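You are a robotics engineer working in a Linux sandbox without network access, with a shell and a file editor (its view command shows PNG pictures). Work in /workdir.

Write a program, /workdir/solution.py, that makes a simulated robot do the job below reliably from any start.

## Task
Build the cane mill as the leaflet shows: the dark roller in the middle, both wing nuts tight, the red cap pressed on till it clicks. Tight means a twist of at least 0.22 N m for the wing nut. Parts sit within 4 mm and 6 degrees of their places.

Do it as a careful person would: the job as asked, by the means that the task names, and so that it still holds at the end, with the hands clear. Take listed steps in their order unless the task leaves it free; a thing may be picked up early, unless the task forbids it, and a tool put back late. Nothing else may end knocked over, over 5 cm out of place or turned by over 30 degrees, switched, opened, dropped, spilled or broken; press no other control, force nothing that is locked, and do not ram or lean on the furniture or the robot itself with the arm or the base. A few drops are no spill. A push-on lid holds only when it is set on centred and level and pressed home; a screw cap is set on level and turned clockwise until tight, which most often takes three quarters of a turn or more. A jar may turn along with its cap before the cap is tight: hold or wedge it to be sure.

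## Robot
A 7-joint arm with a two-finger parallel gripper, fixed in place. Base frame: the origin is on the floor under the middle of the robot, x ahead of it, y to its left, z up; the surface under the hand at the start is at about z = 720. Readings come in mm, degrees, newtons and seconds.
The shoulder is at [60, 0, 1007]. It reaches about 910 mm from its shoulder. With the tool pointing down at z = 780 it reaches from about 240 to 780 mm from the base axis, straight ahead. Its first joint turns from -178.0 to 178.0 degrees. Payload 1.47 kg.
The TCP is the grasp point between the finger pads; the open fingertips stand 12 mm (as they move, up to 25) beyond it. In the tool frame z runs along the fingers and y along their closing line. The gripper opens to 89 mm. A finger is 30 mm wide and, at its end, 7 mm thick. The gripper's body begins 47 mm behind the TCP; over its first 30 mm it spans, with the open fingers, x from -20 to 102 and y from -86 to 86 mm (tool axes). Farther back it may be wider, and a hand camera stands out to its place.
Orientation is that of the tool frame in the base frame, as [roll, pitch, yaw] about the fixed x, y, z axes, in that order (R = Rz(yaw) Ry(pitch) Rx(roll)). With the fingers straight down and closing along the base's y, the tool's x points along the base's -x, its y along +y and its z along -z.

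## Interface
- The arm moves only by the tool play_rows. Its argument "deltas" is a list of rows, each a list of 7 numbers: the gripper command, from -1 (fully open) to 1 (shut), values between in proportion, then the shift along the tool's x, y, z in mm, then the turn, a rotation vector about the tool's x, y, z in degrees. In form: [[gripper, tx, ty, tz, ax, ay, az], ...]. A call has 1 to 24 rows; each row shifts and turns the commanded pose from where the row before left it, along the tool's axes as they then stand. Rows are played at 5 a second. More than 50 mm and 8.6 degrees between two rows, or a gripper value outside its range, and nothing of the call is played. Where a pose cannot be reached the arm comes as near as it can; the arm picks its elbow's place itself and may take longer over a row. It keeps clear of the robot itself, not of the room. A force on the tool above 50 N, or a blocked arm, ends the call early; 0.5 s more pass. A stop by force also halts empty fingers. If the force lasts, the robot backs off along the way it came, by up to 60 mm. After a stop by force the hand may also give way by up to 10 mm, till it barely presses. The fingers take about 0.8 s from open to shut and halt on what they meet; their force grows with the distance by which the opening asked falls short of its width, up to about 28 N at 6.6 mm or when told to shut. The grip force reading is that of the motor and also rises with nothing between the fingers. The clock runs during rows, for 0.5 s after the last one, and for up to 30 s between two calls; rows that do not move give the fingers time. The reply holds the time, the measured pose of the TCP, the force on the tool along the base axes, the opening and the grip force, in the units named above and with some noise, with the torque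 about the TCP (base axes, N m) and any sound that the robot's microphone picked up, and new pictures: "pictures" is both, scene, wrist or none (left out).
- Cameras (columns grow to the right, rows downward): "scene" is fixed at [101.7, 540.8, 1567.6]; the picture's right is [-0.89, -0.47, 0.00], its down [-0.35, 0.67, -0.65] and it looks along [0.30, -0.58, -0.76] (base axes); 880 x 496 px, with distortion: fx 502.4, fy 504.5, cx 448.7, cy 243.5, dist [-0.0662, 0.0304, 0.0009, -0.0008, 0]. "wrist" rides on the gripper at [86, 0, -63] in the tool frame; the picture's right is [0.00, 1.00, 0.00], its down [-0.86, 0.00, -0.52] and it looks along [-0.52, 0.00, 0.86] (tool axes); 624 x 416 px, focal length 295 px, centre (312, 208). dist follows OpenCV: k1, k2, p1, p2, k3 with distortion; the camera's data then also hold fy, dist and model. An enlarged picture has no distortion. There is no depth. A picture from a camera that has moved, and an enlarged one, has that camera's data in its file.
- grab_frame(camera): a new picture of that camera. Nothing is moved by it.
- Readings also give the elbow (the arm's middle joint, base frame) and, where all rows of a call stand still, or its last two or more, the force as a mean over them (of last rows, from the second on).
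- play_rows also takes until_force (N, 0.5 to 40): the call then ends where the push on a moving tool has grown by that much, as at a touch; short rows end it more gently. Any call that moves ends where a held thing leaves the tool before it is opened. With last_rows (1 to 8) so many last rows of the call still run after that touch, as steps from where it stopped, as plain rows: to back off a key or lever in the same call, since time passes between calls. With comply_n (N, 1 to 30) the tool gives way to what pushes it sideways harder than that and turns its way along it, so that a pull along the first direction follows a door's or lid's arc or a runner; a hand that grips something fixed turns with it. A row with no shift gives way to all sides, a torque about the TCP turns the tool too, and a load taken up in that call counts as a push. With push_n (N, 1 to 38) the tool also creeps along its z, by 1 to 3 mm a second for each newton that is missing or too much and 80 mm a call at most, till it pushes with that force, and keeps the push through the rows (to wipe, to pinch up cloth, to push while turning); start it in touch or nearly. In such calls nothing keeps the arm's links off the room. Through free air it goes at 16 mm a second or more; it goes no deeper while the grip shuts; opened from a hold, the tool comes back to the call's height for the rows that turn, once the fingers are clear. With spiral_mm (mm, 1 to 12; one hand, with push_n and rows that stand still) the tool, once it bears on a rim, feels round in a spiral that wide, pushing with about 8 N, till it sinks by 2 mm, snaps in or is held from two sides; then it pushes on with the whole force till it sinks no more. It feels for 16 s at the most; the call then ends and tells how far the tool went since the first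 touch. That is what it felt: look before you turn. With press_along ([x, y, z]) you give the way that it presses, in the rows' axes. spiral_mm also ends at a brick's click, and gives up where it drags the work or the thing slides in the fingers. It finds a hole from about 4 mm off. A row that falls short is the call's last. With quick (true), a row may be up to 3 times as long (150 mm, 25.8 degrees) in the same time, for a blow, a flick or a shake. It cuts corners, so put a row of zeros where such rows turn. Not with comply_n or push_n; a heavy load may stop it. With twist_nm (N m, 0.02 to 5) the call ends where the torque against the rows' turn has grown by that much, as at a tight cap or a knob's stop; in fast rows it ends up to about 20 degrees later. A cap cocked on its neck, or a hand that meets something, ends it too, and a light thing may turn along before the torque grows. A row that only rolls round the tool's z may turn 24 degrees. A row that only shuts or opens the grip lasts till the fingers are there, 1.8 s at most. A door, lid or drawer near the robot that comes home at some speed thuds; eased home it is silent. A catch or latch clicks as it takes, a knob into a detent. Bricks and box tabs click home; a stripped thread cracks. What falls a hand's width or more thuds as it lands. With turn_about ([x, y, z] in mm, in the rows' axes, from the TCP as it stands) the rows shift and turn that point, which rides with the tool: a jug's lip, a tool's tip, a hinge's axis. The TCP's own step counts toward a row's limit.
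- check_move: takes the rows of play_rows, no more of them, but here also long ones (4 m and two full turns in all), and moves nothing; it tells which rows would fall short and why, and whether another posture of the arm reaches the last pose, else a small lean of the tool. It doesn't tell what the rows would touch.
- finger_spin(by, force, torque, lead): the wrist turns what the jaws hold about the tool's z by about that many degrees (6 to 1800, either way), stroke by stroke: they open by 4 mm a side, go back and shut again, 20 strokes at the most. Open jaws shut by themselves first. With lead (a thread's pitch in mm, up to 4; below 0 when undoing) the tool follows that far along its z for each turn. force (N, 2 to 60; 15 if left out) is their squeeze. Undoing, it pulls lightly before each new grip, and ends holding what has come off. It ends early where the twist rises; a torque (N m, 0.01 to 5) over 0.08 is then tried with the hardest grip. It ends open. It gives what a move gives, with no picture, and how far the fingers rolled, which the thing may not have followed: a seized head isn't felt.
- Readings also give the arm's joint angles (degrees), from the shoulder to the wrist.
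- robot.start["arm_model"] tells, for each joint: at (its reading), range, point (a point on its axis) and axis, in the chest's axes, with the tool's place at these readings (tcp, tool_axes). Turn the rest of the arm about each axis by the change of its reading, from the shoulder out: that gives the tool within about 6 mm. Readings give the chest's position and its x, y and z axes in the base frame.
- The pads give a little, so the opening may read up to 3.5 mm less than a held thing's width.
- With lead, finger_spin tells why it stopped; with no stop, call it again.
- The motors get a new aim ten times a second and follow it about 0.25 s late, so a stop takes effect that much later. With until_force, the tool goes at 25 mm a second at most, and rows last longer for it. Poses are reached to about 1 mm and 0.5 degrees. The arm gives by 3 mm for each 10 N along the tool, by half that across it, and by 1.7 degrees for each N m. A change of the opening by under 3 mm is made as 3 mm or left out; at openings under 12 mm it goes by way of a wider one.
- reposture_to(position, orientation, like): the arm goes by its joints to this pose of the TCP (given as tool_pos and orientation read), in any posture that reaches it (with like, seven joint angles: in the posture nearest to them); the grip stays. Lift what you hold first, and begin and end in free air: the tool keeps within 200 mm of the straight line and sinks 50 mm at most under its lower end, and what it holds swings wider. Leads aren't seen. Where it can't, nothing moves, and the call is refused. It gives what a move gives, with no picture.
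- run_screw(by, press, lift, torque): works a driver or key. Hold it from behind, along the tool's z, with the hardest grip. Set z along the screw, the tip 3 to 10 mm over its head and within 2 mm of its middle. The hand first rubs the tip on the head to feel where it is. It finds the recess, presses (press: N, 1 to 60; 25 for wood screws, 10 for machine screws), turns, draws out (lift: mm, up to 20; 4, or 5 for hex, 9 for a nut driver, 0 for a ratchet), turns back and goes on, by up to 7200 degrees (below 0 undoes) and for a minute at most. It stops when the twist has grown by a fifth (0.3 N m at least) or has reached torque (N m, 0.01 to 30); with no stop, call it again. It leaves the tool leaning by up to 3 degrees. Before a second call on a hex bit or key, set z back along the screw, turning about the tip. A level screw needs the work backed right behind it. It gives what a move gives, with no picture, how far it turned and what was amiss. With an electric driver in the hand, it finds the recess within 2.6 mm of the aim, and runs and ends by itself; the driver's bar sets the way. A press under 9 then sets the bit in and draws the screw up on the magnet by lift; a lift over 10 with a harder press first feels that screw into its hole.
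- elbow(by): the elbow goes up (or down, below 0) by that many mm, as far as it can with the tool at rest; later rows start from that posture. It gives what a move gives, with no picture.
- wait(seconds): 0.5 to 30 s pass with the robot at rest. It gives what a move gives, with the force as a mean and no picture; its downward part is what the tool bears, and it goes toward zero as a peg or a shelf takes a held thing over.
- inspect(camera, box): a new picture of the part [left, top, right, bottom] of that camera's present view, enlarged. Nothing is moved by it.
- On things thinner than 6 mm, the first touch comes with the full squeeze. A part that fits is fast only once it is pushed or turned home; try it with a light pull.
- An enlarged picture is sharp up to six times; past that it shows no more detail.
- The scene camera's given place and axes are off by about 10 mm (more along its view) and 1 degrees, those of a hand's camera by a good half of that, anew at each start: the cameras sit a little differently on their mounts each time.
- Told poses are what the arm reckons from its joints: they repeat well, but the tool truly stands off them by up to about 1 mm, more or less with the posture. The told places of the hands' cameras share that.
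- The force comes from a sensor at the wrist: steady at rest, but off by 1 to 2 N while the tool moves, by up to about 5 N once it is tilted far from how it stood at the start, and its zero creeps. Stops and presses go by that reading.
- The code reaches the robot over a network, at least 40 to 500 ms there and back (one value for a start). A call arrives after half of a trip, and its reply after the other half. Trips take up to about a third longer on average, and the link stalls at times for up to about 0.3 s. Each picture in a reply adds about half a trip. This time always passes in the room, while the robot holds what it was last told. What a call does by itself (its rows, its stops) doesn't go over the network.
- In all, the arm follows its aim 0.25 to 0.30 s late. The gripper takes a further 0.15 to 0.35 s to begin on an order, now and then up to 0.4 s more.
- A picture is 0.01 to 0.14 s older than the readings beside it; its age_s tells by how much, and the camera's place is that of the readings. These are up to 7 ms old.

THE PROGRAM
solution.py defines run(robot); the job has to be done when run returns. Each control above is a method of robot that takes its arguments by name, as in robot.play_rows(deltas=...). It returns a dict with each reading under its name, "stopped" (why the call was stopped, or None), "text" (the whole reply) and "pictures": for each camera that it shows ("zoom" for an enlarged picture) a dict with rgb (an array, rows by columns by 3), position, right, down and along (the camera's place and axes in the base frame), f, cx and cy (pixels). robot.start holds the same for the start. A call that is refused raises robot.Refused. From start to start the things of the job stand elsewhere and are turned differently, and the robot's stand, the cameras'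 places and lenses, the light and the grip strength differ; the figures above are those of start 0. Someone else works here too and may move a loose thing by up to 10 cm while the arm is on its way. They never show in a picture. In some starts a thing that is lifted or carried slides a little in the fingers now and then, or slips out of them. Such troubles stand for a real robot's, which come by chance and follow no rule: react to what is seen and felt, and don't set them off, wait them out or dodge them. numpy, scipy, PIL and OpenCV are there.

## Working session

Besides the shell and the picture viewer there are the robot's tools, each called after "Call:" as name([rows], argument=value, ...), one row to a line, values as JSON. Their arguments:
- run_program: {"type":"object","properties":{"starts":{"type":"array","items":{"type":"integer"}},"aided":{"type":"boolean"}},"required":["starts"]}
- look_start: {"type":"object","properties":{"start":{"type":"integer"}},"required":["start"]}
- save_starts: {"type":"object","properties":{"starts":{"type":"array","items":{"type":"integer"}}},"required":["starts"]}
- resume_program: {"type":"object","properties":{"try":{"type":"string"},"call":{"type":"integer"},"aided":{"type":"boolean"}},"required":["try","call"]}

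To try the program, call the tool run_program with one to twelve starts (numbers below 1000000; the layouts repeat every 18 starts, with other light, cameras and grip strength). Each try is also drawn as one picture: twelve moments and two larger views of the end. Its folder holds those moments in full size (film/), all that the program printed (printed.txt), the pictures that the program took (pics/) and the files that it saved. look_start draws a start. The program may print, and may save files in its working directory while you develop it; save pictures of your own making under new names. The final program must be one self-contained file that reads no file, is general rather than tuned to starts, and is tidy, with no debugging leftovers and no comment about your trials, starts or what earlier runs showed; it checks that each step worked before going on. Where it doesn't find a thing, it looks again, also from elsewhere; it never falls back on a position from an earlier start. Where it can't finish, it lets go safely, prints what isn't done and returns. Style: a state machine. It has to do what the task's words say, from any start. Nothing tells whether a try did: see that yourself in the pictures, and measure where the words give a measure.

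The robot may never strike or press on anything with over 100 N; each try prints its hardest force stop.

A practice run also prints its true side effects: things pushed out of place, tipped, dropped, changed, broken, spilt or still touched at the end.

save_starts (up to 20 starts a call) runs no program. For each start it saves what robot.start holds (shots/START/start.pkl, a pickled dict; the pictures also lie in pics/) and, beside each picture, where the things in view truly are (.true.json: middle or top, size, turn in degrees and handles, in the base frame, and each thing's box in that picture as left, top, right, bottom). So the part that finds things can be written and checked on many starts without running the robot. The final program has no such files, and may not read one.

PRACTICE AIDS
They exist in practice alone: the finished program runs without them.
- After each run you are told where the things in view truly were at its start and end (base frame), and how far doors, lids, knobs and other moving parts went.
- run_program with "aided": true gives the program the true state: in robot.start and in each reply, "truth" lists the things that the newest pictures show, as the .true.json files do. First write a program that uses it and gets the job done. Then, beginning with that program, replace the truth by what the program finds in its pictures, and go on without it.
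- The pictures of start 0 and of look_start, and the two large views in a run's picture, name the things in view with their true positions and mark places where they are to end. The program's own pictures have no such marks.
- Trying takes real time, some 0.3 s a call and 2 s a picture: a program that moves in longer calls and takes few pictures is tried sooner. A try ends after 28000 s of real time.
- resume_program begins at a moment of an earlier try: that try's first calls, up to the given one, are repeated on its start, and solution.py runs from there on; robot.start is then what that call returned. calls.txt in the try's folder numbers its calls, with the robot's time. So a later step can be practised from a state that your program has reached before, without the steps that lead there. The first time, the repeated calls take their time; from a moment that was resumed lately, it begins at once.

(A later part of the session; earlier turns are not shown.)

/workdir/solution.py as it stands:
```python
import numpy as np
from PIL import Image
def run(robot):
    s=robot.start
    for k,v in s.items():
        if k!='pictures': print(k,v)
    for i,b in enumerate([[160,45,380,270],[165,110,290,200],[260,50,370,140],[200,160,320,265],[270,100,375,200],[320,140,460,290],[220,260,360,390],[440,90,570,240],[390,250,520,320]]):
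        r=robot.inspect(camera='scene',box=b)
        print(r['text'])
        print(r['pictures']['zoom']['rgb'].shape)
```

View /tmp/m0.png

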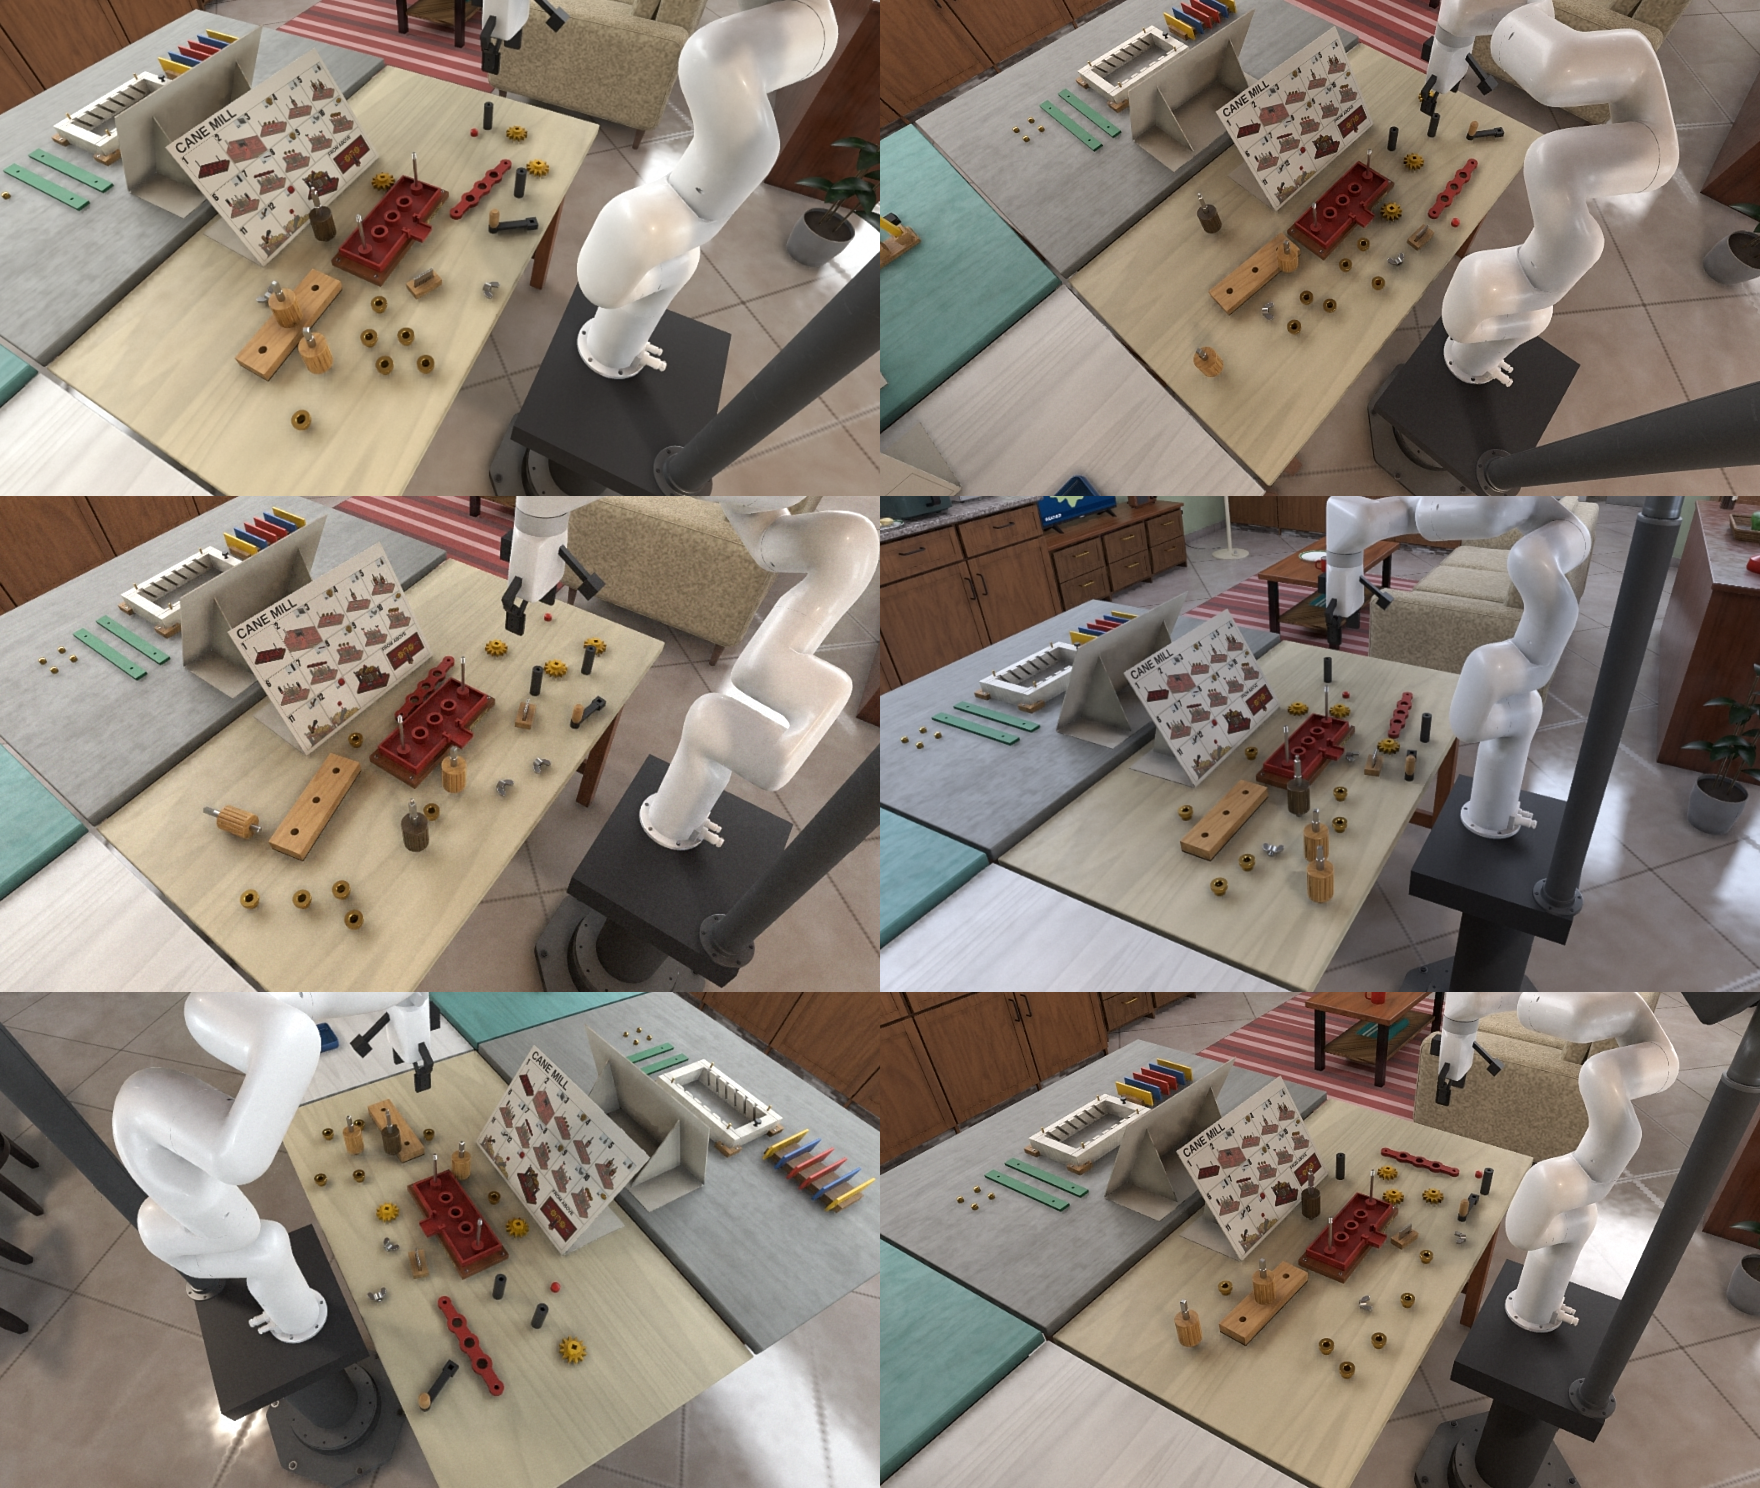

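View /tmp/m1.png

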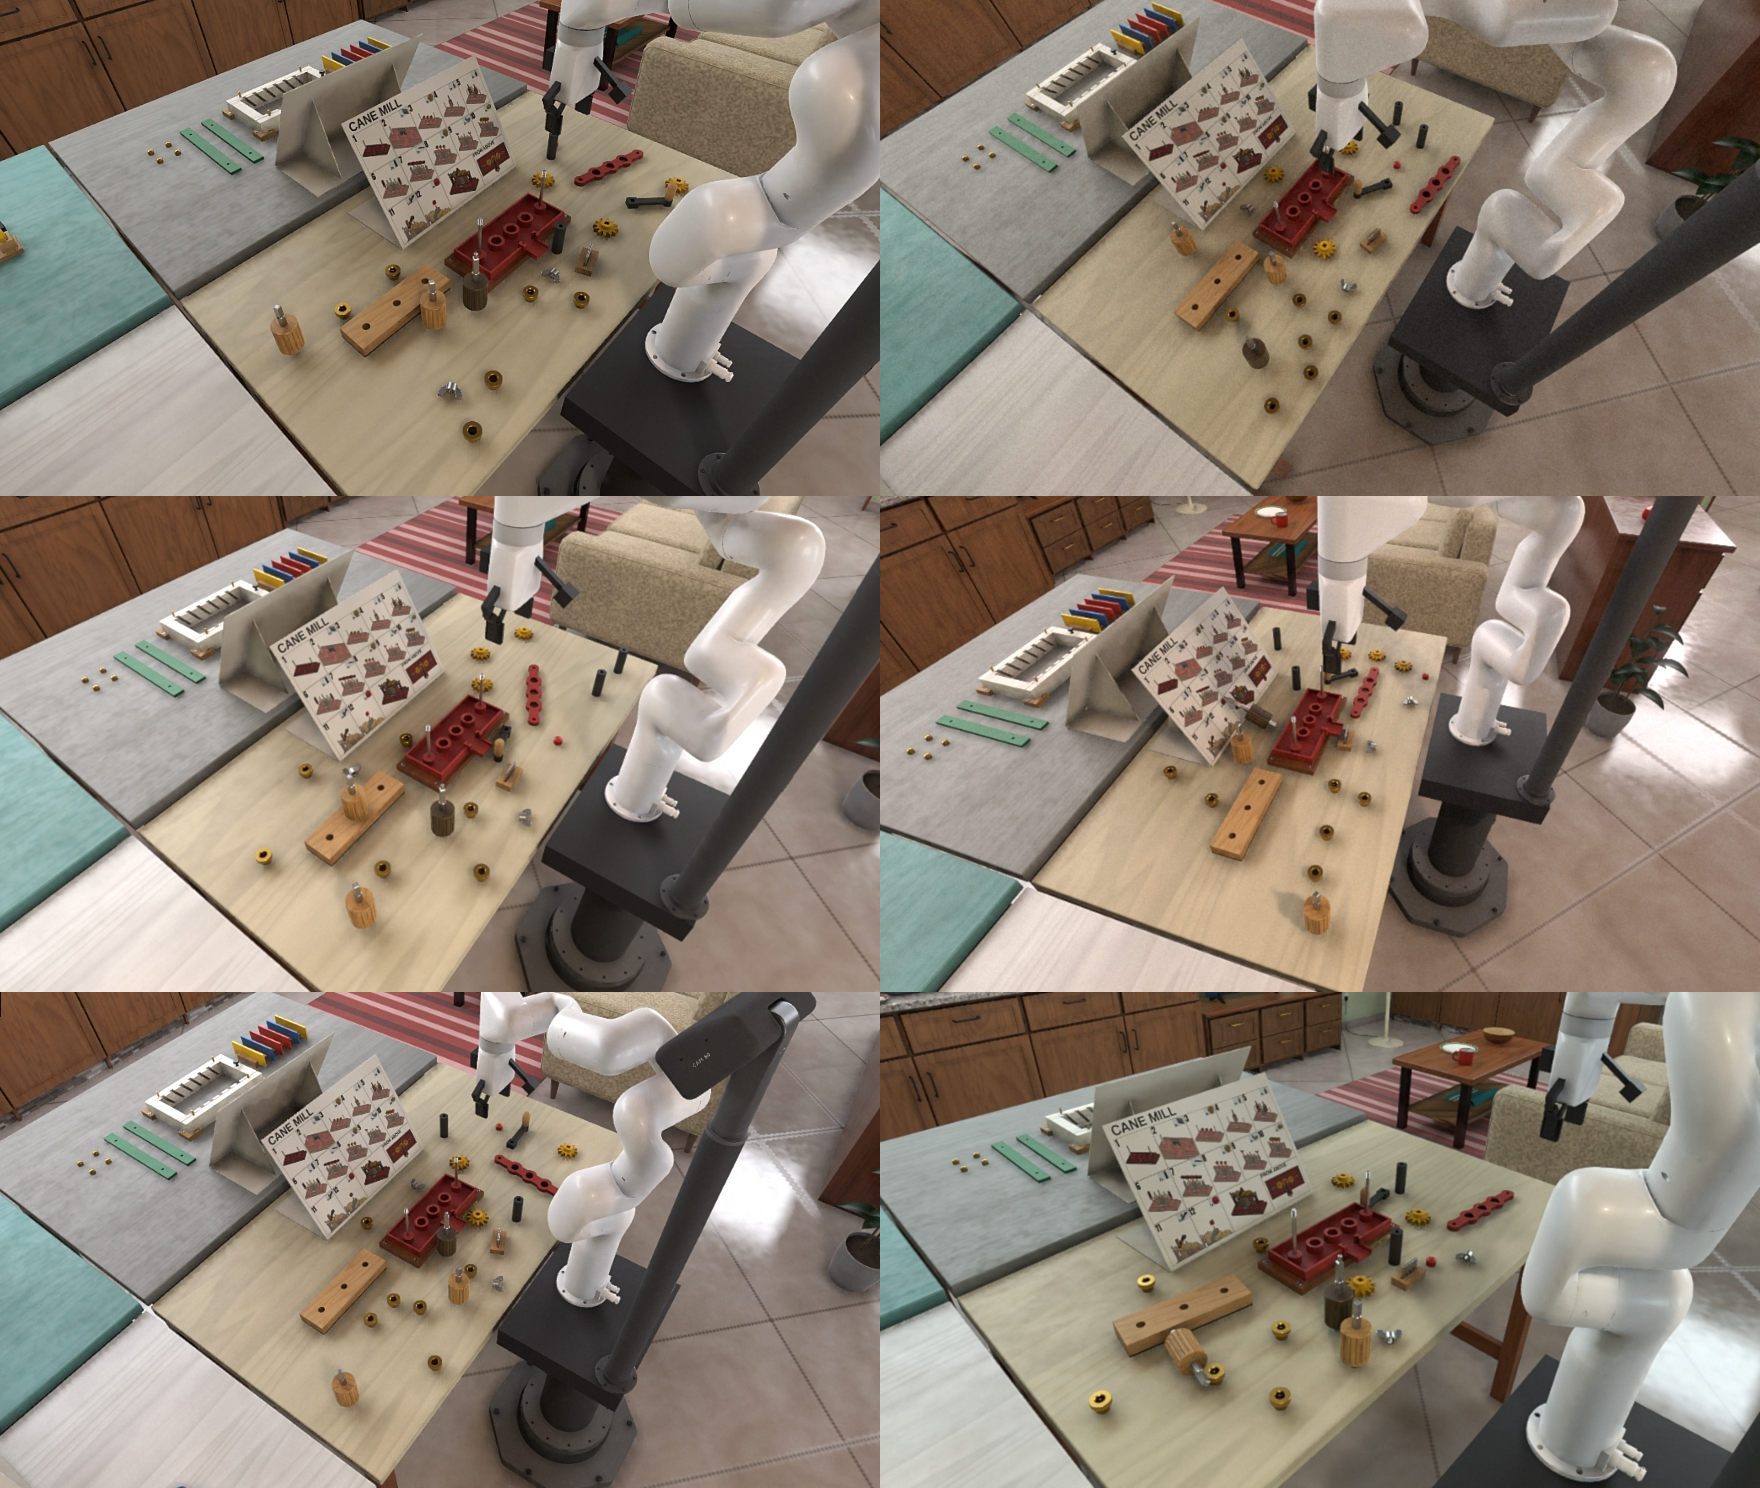

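View /tmp/m2.png

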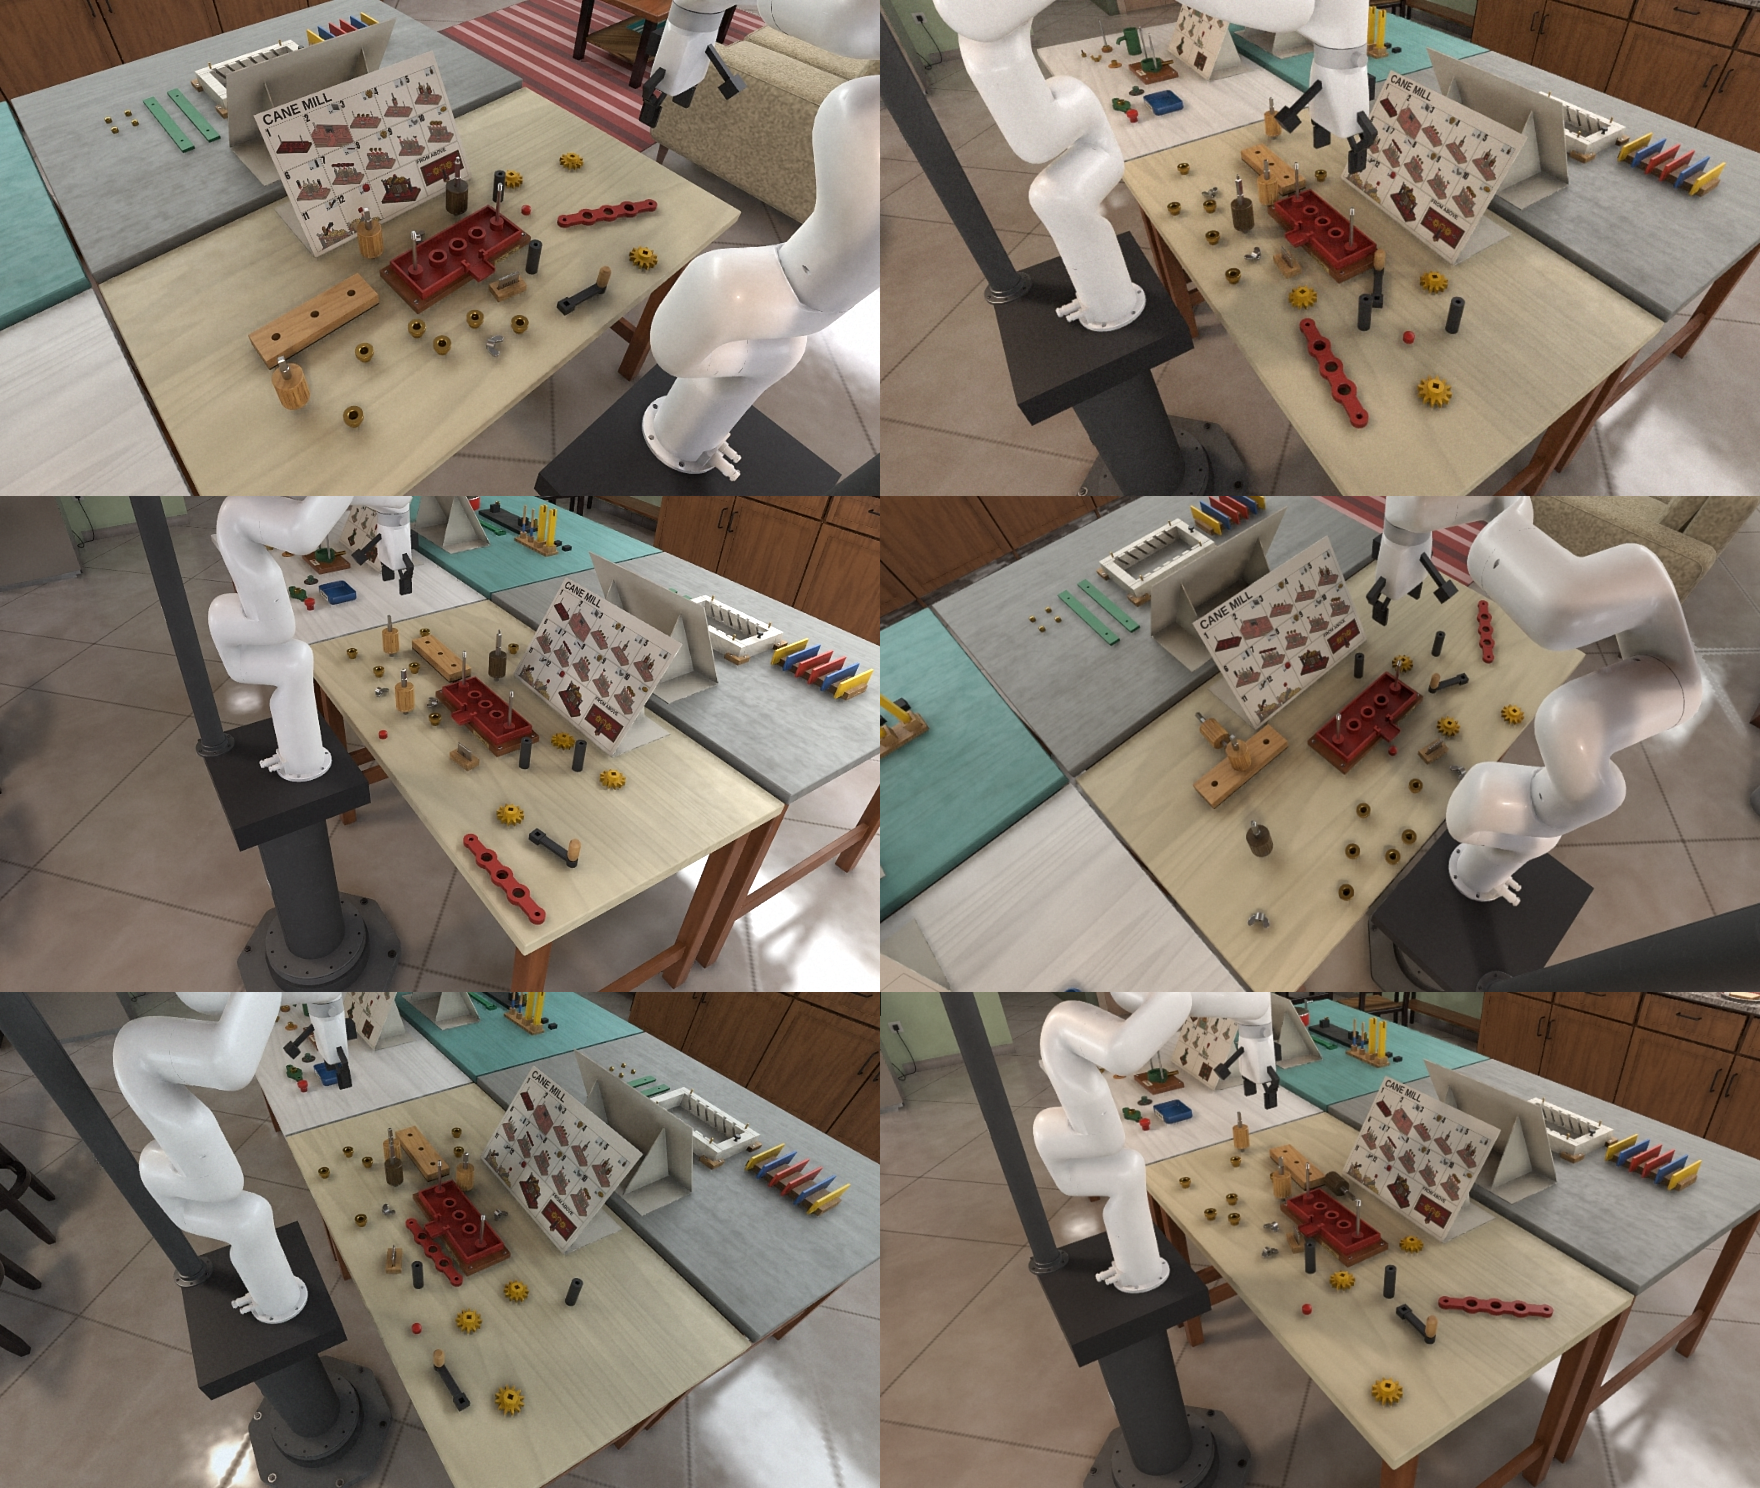

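```bash
cd /workdir; python3 - <<'E'
import json,pickle
for s in range(18):
    d=pickle.load(open(f'shots/{s}/start.pkl','rb'))
    T={}
    for c in ['scene','wrist']:
        for t in json.load(open(f'shots/{s}/pics/000_{c}.true.json'))['things']:
            T[(t['name'],tuple(t['centre']))]=t
    print('==',s,d['tool_pos'],d['orientation'],d['chest position'] if 'chest position' in d else '', [round(d['pictures'][c]['f']) for c in ['scene','wrist']], len(T))
    print('; '.join(f"{k[0].split()[-1][:4]}{'K' if 'king' in k[0] else ''} {int(k[1][0])},{int(k[1][1])},{int(k[1][2])}" + (f" tilt{t['tilt']} y{t['yaw']}" if t['tilt'] else '') for k,t in sorted(T.items())))
print(d.keys()); print({k:v for k,v in d['pictures']['scene'].items() if k!='rgb'})
print(set((t['name'],tuple(t['size'])) for t in T.values()))
E
```

```text
== 0 [415.4, -244.1, 1106.3] [-179.8, 0.1, -179.9] [0.1, -0.2, 1007.2] [502, 295] 16
pill 373,-313,757; pill 552,-520,757; bush 347,184,731; bush 407,152,731; bush 411,220,731; bush 466,187,731; bush 480,371,731; bush 491,115,731; rollK 695,15,798; stra 440,26,744; cran 344,-206,751; roll 516,271,786; beam 459,-288,726; gear 366,-419,731; gear 467,-525,731; gear 683,-197,731
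== 1 [420.0, -329.9, 1026.8] [-179.9, 0.0, 179.9] [0.1, 0.1, 1007.0] [447, 295] 16
pill 496,-509,757; pill 556,-390,757; bush 323,-10,731; bush 375,107,731; bush 404,198,731; bush 414,2,731; bush 416,-72,731; bush 430,127,731; rollK 748,131,798; stra 319,-184,744; cran 371,-605,751; roll 481,379,786; beam 338,-376,726; gear 424,-203,731; gear 475,-384,731; gear 589,-631,731
== 2 [396.3, 35.5, 1102.9] [-180.0, 0.0, 179.9] [0.1, 0.1, 1007.1] [550, 295] 16
pill 397,-303,757; pill 463,-166,757; bush 424,502,731; bush 450,251,731; bush 480,474,731; bush 523,528,731; bush 598,584,731; bush 697,201,731; rollK 433,320,798; stra 438,-81,744; cran 328,-172,751; roll 750,497,744 tilt90 y105.0; beam 679,-24,726; gear 420,-398,731; gear 461,-263,731; gear 621,-242,731
== 3 [450.7, -106.7, 1052.8] [179.9, 0.1, 179.9] [0.1, 0.1, 1007.2] [625, 295] 16
pill 290,-268,757; pill 657,-461,757; bush 343,144,731; bush 386,46,731; bush 459,323,731; bush 473,400,731; bush 651,-9,731; bush 658,249,731; rollK 442,138,798; stra 362,-97,744; cran 283,-135,751; roll 293,340,786; beam 387,-360,726; gear 361,-192,731; gear 545,-301,731; gear 654,-262,731
== 4 [444.8, 193.1, 1093.6] [180.0, 0.0, 180.0] [0.0, 0.1, 1007.0] [460, 295] 16
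pill 470,-149,757; pill 509,-247,757; bush 228,345,731; bush 302,498,731; bush 322,310,731; bush 393,491,731; bush 553,362,731; bush 598,82,731; rollK 436,347,805; stra 346,1,744; cran 259,-269,751; roll 349,404,786; beam 357,-220,726; gear 343,173,731; gear 541,-333,731; gear 605,-18,731
== 5 [395.5, -240.5, 1067.3] [179.9, 0.0, 180.0] [0.1, 0.2, 1006.9] [625, 295] 16
pill 302,-384,757; pill 677,-243,757; bush 315,106,731; bush 319,241,731; bush 334,-47,731; bush 341,340,731; bush 406,309,731; bush 686,278,731; rollK 654,-45,798; stra 410,-90,744; cran 315,-287,751; roll 657,435,786; beam 513,-420,726; gear 415,-287,731; gear 507,-230,731; gear 568,-323,731
== 6 [421.7, -103.0, 1032.7] [-180.0, 0.0, 179.9] [-0.0, 0.1, 1006.9] [523, 295] 16
pill 388,-81,757; pill 607,-364,757; bush 237,368,731; bush 263,15,731; bush 275,271,731; bush 348,70,731; bush 592,355,731; bush 596,218,731; rollK 413,164,798; stra 316,-89,744; cran 313,-363,751; roll 595,472,786; beam 461,-425,726; gear 295,-472,731; gear 344,-211,731; gear 557,-260,731
== 7 [384.5, 74.9, 1072.5] [179.9, -0.1, 179.9] [-0.1, 0.1, 1006.9] [436, 295] 16
pill 374,-345,757; pill 478,-391,757; bush 264,378,731; bush 290,246,731; bush 292,478,731; bush 313,329,731; bush 381,255,731; bush 489,368,731; rollK 377,415,798; stra 321,18,744; cran 408,-124,751; roll 699,294,786; beam 270,-237,726; gear 413,102,731; gear 546,-220,731; gear 667,-21,731
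== 8 [344.0, 116.7, 1130.5] [-179.9, -0.1, -180.0] [-0.0, -0.1, 1006.9] [510, 295] 16
pill 266,-429,757; pill 276,-300,757; bush 235,338,731; bush 333,226,731; bush 393,441,731; bush 573,143,731; bush 601,556,731; bush 697,352,731; rollK 354,299,798; stra 316,95,744; cran 384,14,751; roll 358,536,786; beam 412,-197,726; gear 544,-147,731; gear 572,-429,731; gear 623,-263,731
== 9 [347.9, 305.5, 1117.2] [179.9, 0.1, -180.0] [0.1, -0.1, 1007.0] [456, 295] 16
pill 579,-44,757; pill 714,-225,757; bush 279,312,731; bush 326,526,731; bush 334,426,731; bush 356,296,731; bush 613,424,731; bush 751,378,731; rollK 640,145,768 tilt61 y129.0; stra 375,132,744; cran 467,-130,751; roll 289,623,786; beam 377,-86,726; gear 294,-248,731; gear 387,-278,731; gear 496,-251,731
== 10 [414.8, -140.0, 1031.5] [-180.0, 0.0, -180.0] [-0.0, 0.0, 1007.1] [595, 295] 16
pill 303,-107,757; pill 649,-272,757; bush 233,362,731; bush 304,112,731; bush 343,265,731; bush 405,284,731; bush 416,355,731; bush 608,135,731; rollK 387,93,798; stra 298,-7,744; cran 461,-389,751; roll 336,527,786; beam 350,-258,726; gear 311,-415,731; gear 386,-48,731; gear 542,-195,731
== 11 [293.0, -325.6, 1038.2] [-179.9, 0.1, 179.9] [-0.1, -0.1, 1006.9] [574, 295] 16
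pill 510,-184,757; pill 678,-424,757; bush 411,220,731; bush 517,118,731; bush 519,257,731; bush 595,407,731; bush 732,-26,731; bush 791,206,731; rollK 460,39,798; stra 455,-156,744; cran 686,-335,751; roll 569,267,744 tilt90 y-103.0; beam 484,-482,726; gear 505,-71,731; gear 570,-349,731; gear 807,-362,731
== 12 [388.0, -269.7, 1056.2] [-179.9, 0.1, -180.0] [0.2, -0.1, 1006.9] [553, 295] 16
pill 462,-75,757; pill 662,-170,757; bush 375,46,731; bush 413,377,731; bush 429,183,731; bush 435,101,731; bush 486,196,731; bush 503,297,731; rollK 683,-64,798; stra 455,-2,744; cran 347,-98,751; roll 501,432,786; beam 469,-325,726; gear 336,-275,731; gear 647,-404,731; gear 691,-238,731
== 13 [448.1, -201.8, 1043.8] [-180.0, 0.0, 179.9] [0.0, -0.1, 1007.1] [510, 295] 16
pill 441,-299,757; pill 573,-400,757; bush 283,250,731; bush 294,-49,731; bush 313,92,731; bush 358,207,731; bush 373,412,731; bush 659,170,731; rollK 389,84,798; stra 407,-75,744; cran 527,-234,751; roll 670,440,786; beam 333,-347,726; gear 384,-174,731; gear 448,-484,731; gear 629,-291,731
== 14 [413.0, 208.6, 1024.4] [180.0, 0.0, 180.0] [-0.0, -0.0, 1007.0] [610, 295] 16
pill 506,-237,757; pill 607,-306,757; bush 357,428,731; bush 381,293,731; bush 408,12,731; bush 478,261,731; bush 602,431,731; bush 787,214,731; rollK 657,107,798; stra 395,-154,744; cran 405,-481,751; roll 461,377,786; beam 278,-486,726; gear 384,-358,731; gear 638,-214,731; gear 648,-380,731
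== 15 [460.7, -160.1, 1096.3] [180.0, 0.0, -180.0] [-0.1, -0.1, 1007.2] [470, 295] 16
pill 491,-434,757; pill 596,-228,757; bush 209,99,731; bush 211,41,731; bush 230,220,731; bush 276,-64,731; bush 278,148,731; bush 323,62,731; rollK 424,272,798; stra 304,-170,744; cran 400,-364,751; roll 731,160,744 tilt90 y86.0; beam 437,-600,726; gear 222,-398,731; gear 320,-255,731; gear 532,-337,731
== 16 [367.4, 335.8, 1038.4] [-180.0, -0.1, 179.9] [0.1, -0.0, 1007.2] [452, 295] 16
pill 358,-96,757; pill 643,-301,757; bush 283,373,731; bush 310,146,731; bush 377,431,731; bush 411,358,731; bush 671,274,731; bush 712,362,731; rollK 448,240,798; stra 335,-11,744; cran 308,-344,751; roll 478,323,786; beam 432,-24,726; gear 394,-428,731; gear 412,-238,731; gear 547,-222,731
== 17 [451.8, 101.6, 1033.4] [-180.0, 0.0, -180.0] [0.1, -0.0, 1007.0] [595, 295] 16
pill 393,-188,757; pill 486,-358,757; bush 301,142,731; bush 314,332,731; bush 341,86,731; bush 380,174,731; bush 488,356,731; bush 536,204,731; rollK 645,36,744 tilt90 y175.0; stra 420,-86,744; cran 468,-467,751; roll 547,425,786; beam 642,-526,726; gear 309,-565,731; gear 427,-265,731; gear 643,-254,731
dict_keys(['stopped', 'text', 'clock', 'tool_pos', 'orientation', 'contact_force', 'wrist_torque', 'width', 'grip_force', 'joint angles', 'elbow', 'chest position', 'chest axes', 'pictures', 'arm_model'])
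{'position': array([ -193. , -1094.6,  1601. ]), 'right': array([ 0.8231, -0.5679,  0.    ]), 'down': array([-0.3261, -0.4726, -0.8187]), 'along': array([ 0.465 ,  0.6739, -0.5742]), 'f': 595.4, 'cx': 448.7, 'cy': 243.5, 'fy': 597.8, 'dist': array([-0.0662,  0.0304,  0.0009, -0.0008,  0.    ]), 'model': 'radial', 'age_s': 0.105}
{('dark king roller', (48.0, 48.0, 156.0)), ('mill crank', (111.0, 24.0, 62.0)), ('black pillar', (25.0, 25.0, 75.0)), ('pale roller', (48.0, 48.0, 132.0)), ('red head beam', (242.0, 42.0, 12.0)), ('juice strainer', (45.0, 4.0, 38.0)), ('yellow gear', (58.0, 58.0, 22.0)), ('brass bush', (32.0, 32.0, 23.0))}
```

Call:
look_start(start=2)

```text
clock: 0.0
tool_pos: [396.3, 35.5, 1102.9]
orientation: [-180.0, 0.0, 179.9]
contact_force: [0.0, 0.0, 0.0]
wrist_torque: [0.0, 0.0, 0.0]
width: 88.8
grip_force: 0.0
joint angles: [79.7, -47.7, -44.8, 117.5, -31.8, 99.0, -139.5]
elbow: [61.9, -194.9, 1231.9]
chest position: [0.1, 0.1, 1007.1]
chest axes: [[1.0, 0.0, 0.0], [0.0, 1.0, 0.0], [0.0, 0.0, 1.0]]
pictures: runs/003_start2/pics/000_scene.png, runs/003_start2/pics/000_wrist.png
```

View /workdir/runs/003_start2/pics/000_wrist.png

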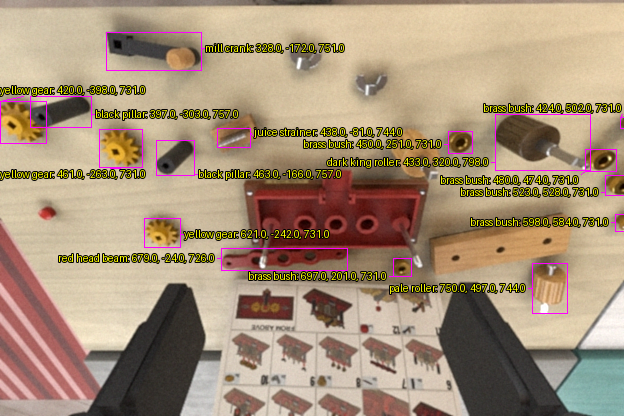

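View /workdir/runs/002_start0/film.png

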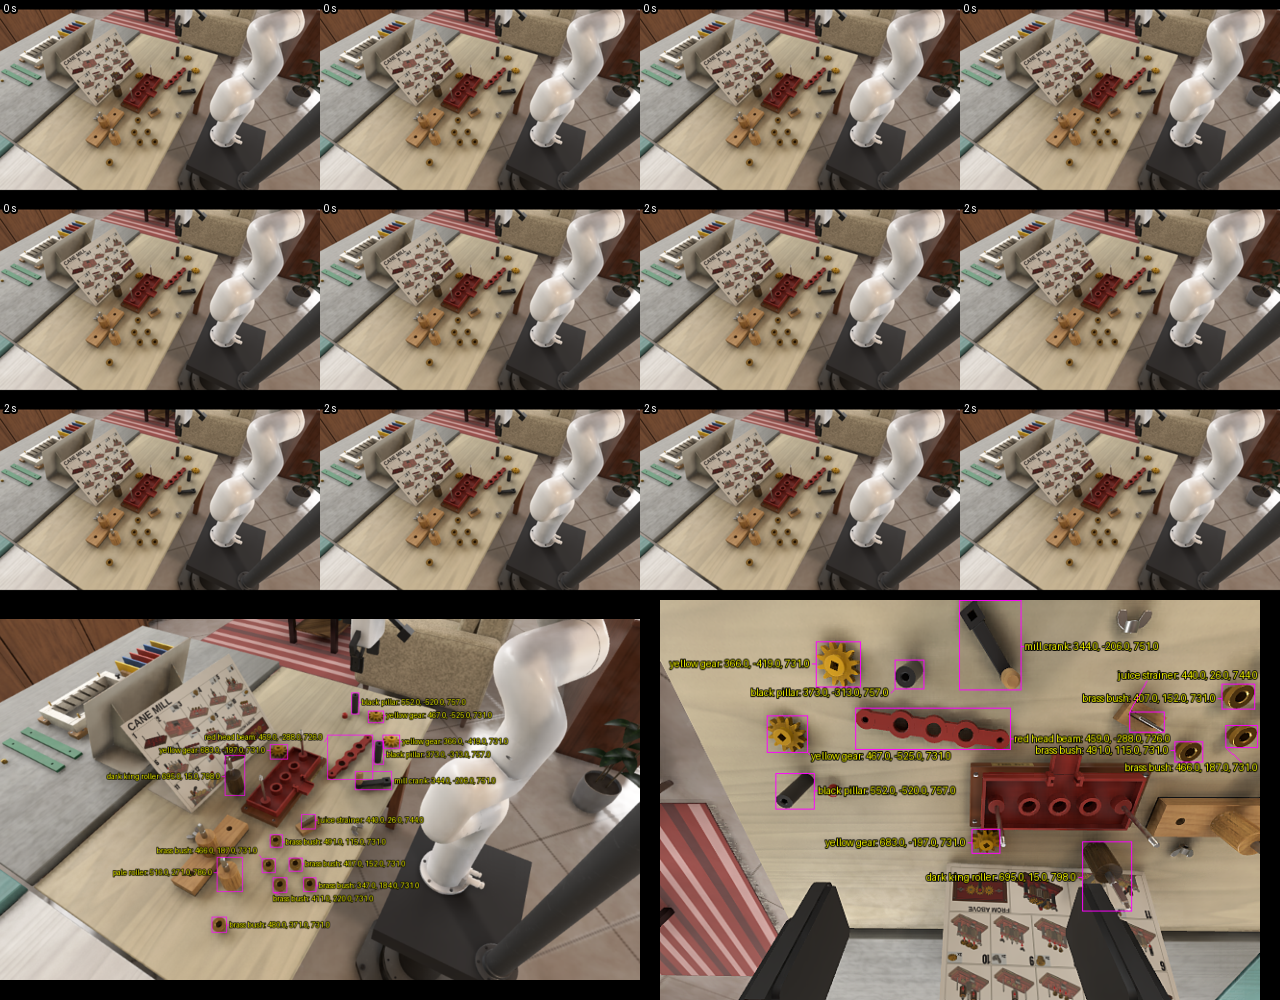

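```bash
mkdir -p /workdir/dev; cd /workdir; cat > dev/mini.py <<'E'
import numpy as np, time, pickle
from scipy.spatial.transform import Rotation as Rot
def Rof(r): return Rot.from_euler('xyz', r['orientation'], degrees=True).as_matrix()
def down(yaw, tilt=0.0):
    # yaw: direction of the tool's -x (the way the camera looks)
    return (Rot.from_euler('z', yaw, degrees=True)*Rot.from_euler('y',-tilt,degrees=True)).as_matrix() @ np.diag([-1.,1,-1])
class A:
    def __init__(s, robot):
        s.r=robot; s.last=robot.start; s.g=-1
    @property
    def p(s): return np.array(s.last['tool_pos'])
    @property
    def R(s): return Rof(s.last)
    def go(s,p,R=None,step=40,ang=8,**kw):
        p0,R0=s.p,s.R
        R=R0 if R is None else R
        p=np.array(p,float)
        rv=Rot.from_matrix(R0.T@R).as_rotvec()
        n=int(max(1,np.ceil(np.linalg.norm(p-p0)/step),np.ceil(np.degrees(np.linalg.norm(rv))/ang)))
        rows=[]
        for i in range(n):
            Ri=R0@Rot.from_rotvec(rv*i/n).as_matrix()
            rows.append([s.g,*(Ri.T@(p-p0)/n),*np.degrees(rv/n)])
        rows=[[float(v) for v in r] for r in rows]
        for i in range(0,n,24):
            s.last=s.r.play_rows(deltas=rows[i:i+24],**kw)
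        return s.last
E
cat dev/mini.py > solution.py; cat >> solution.py <<'E'
def run(robot):
    a=A(robot)
    t=time.time()
    r=a.go([560,-30,1100],down(0,15),pictures='wrist'); print(r['text']); print(time.time()-t)
    print({k:v for k,v in r.items() if k not in('text','pictures')})
    r=a.go([620,-30,1080],down(0,20),pictures='wrist'); print(r['text']); print(time.time()-t)
    for b in [[130,60,500,330],[160,80,320,190],[300,80,460,190],[160,170,320,280],[300,170,460,280]]:
        r=robot.inspect(camera='wrist',box=b); print(r['text']);print(time.time()-t)
    print({k:v for k,v in r['pictures']['zoom'].items() if k!='rgb'})
    print(robot.check_move(deltas=[[-1,-200,0,200,0,0,0]]))
E
```

```text
(no output)
```

Call:
run_program(starts=[0])

```text
start 0: the program ran to its end; ended at 5 s after 8 calls; force stops 0; side effects: none; picture: runs/004_start0/film.png
truly, at the start (base frame, mm): pale roller middle [516.0, 271.0, 786.0], turned 123.0 degrees; brass bush middle [480.0, 371.0, 731.0], turned 58.0 degrees; brass bush middle [491.0, 115.0, 731.0], turned 29.0 degrees; brass bush middle [407.0, 152.0, 731.0], turned 77.0 degrees; black pillar middle [373.0, -313.0, 757.0], turned 19.0 degrees; brass bush middle [347.0, 184.0, 731.0], turned -88.0 degrees; brass bush middle [466.0, 187.0, 731.0], turned 78.0 degrees; brass bush middle [411.0, 220.0, 731.0], turned -63.0 degrees; dark king roller middle [695.0, 15.0, 798.0], turned -158.0 degrees; red head beam middle [459.0, -288.0, 726.0], turned -99.0 degrees; yellow gear middle [683.0, -197.0, 731.0], turned 127.0 degrees; yellow gear middle [366.0, -419.0, 731.0], turned -114.0 degrees; black pillar middle [552.0, -520.0, 757.0], turned -103.0 degrees; yellow gear middle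 [467.0, -525.0, 731.0], turned 37.0 degrees; mill crank middle [344.0, -206.0, 751.0], turned 36.0 degrees; juice strainer middle [440.0, 26.0, 744.0], turned -116.0 degrees
truly, at the end (base frame, mm): pale roller middle [516.0, 271.0, 786.0], turned 123.0 degrees; brass bush middle [480.0, 371.0, 731.0], turned 58.0 degrees; brass bush middle [491.0, 115.0, 731.0], turned 29.0 degrees; brass bush middle [407.0, 152.0, 731.0], turned 77.0 degrees; black pillar middle [373.0, -313.0, 757.0], turned 19.0 degrees; brass bush middle [347.0, 184.0, 731.0], turned -88.0 degrees; brass bush middle [466.0, 187.0, 731.0], turned 78.0 degrees; brass bush middle [411.0, 220.0, 731.0], turned -63.0 degrees; dark king roller middle [695.0, 15.0, 798.0], turned -158.0 degrees; red head beam middle [459.0, -288.0, 726.0], turned -99.0 degrees; yellow gear middle [683.0, -197.0, 731.0], turned 127.0 degrees; yellow gear middle [366.0, -419.0, 731.0], turned -114.0 degrees; black pillar middle [552.0, -520.0, 757.0], turned -103.0 degrees; yellow gear middle [467.0, -525.0, 731.0], turned 37.0 degrees; mill crank middle [344.0, -206.0, 751.0], turned 36.0 degrees; juice strainer middle [440.0, 26.0, 744.0], turned -116.0 degrees
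clock: 2.1
tool_pos: [560.3, -29.2, 1100.4]
orientation: [179.9, 14.9, 179.7]
contact_force: [-0.2, -0.1, 0.0]
wrist_torque: [0.0, -0.04, 0.0]
width: 88.8
grip_force: 0.0
joint angles: [-25.0, -8.1, 19.6, 107.9, 4.5, 64.9, 173.7]
elbow: [73.8, 13.0, 1304.1]
joints allow a turn about the tool's z of: [0.0, -350.0]
chest position: [0.1, -0.2, 1007.2]
chest axes: [[1.0, 0.0, 0.0], [0.0, 1.0, 0.0], [0.0, 0.0, 1.0]]
2.7069244384765625
{'stopped': None, 'clock': 2.1, 'tool_pos': [560.3, -29.2, 1100.4], 'orientation': [179.9, 14.9, 179.7], 'contact_force': [-0.2, -0.1, 0.0], 'wrist_torque': [0.0, -0.04, 0.0], 'width': 88.8, 'grip_force': 0.0, 'joint angles': [-25.0, -8.1, 19.6, 107.9, 4.5, 64.9, 173.7], 'elbow': [73.8, 13.0, 1304.1], "joints allow a turn about the tool's z of": [0.0, -350.0], 'chest position': [0.1, -0.2, 1007.2], 'chest axes': [[1.0, 0.0, 0.0], [0.0, 1.0, 0.0], [0.0, 0.0, 1.0]]}
clock: 3.3
tool_pos: [620.6, -30.1, 1081.3]
orientation: [179.9, 20.2, -179.6]
contact_force: [-0.2, 0.5, 0.4]
wrist_torque: [-0.06, -0.05, -0.04]
width: 88.8
grip_force: 0.0
joint angles: [-24.1, 0.3, 20.6, 104.5, 1.6, 55.0, 175.4]
elbow: [114.0, -4.2, 1300.1]
joints allow a turn about the tool's z of: [0.0, -350.0]
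chest position: [0.0, -0.2, 1007.2]
chest axes: [[1.0, 0.0, 0.0001], [0.0, 1.0, 0.0], [-0.0001, 0.0, 1.0]]
5.314696311950684
1.54 times; it has an f, cx and cy of its own
6.288506507873535
3.78 times; it has an f, cx and cy of its own
7.304643392562866
3.78 times; it has an f, cx and cy of its own
8.157543897628784
3.78 times; it has an f, cx and cy of its own
9.011412620544434
3.78 times; it has an f, cx and cy of its own
10.073824644088745
{'position': array([ 516.3,  -30.6, 1110.3]), 'right': array([-0.0057,  1.    ,  0.0026]), 'down': array([0.6242, 0.0014, 0.7813]), 'along': array([ 0.7813,  0.0061, -0.6242]), 'f': 1116.7, 'cx': 54.8, 'cy': 143.7, 'age_s': 0.029}
{'stopped': None, 'text': 'would fall short: row 1 (row 1: joint 7 at its end (1 is at the shoulder); short by 40.0 mm and 0.0 degrees; no clear posture reaches the last pose from here; it does with the tool turned by [0.0, -30.0, 0.0] degrees about the base axes)', 'would fall short': 'row 1 (row 1: joint 7 at its end (1 is at the shoulder); short by 40.0 mm and 0.0 degrees; no clear posture reaches the last pose from here; it does with the tool turned by [0.0, -30.0, 0.0] degrees about the base axes)', 'pictures': {}}
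```

View /workdir/runs/004_start0/pics/002_wrist.png

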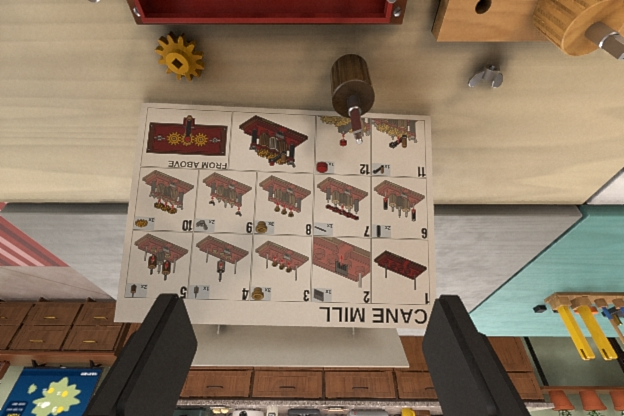

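```bash
cd /workdir; ls runs/004_start0/pics; python3 - <<'E'
from PIL import Image
W=Image.new('RGB',(624*2,416*2))
for j,n in enumerate([7,6,5,4]):
    W.paste(Image.open(f'runs/004_start0/pics/00{n}_zoom.png').rotate(180),((j%2)*624,(j//2)*416))
W.save('/tmp/a.png')
E
```

```text
000_scene.json
000_scene.png
000_wrist.json
000_wrist.png
001_wrist.json
001_wrist.png
002_wrist.json
002_wrist.png
003_zoom.json
003_zoom.png
004_zoom.json
004_zoom.png
005_zoom.json
005_zoom.png
006_zoom.json
006_zoom.png
007_zoom.json
007_zoom.png
```

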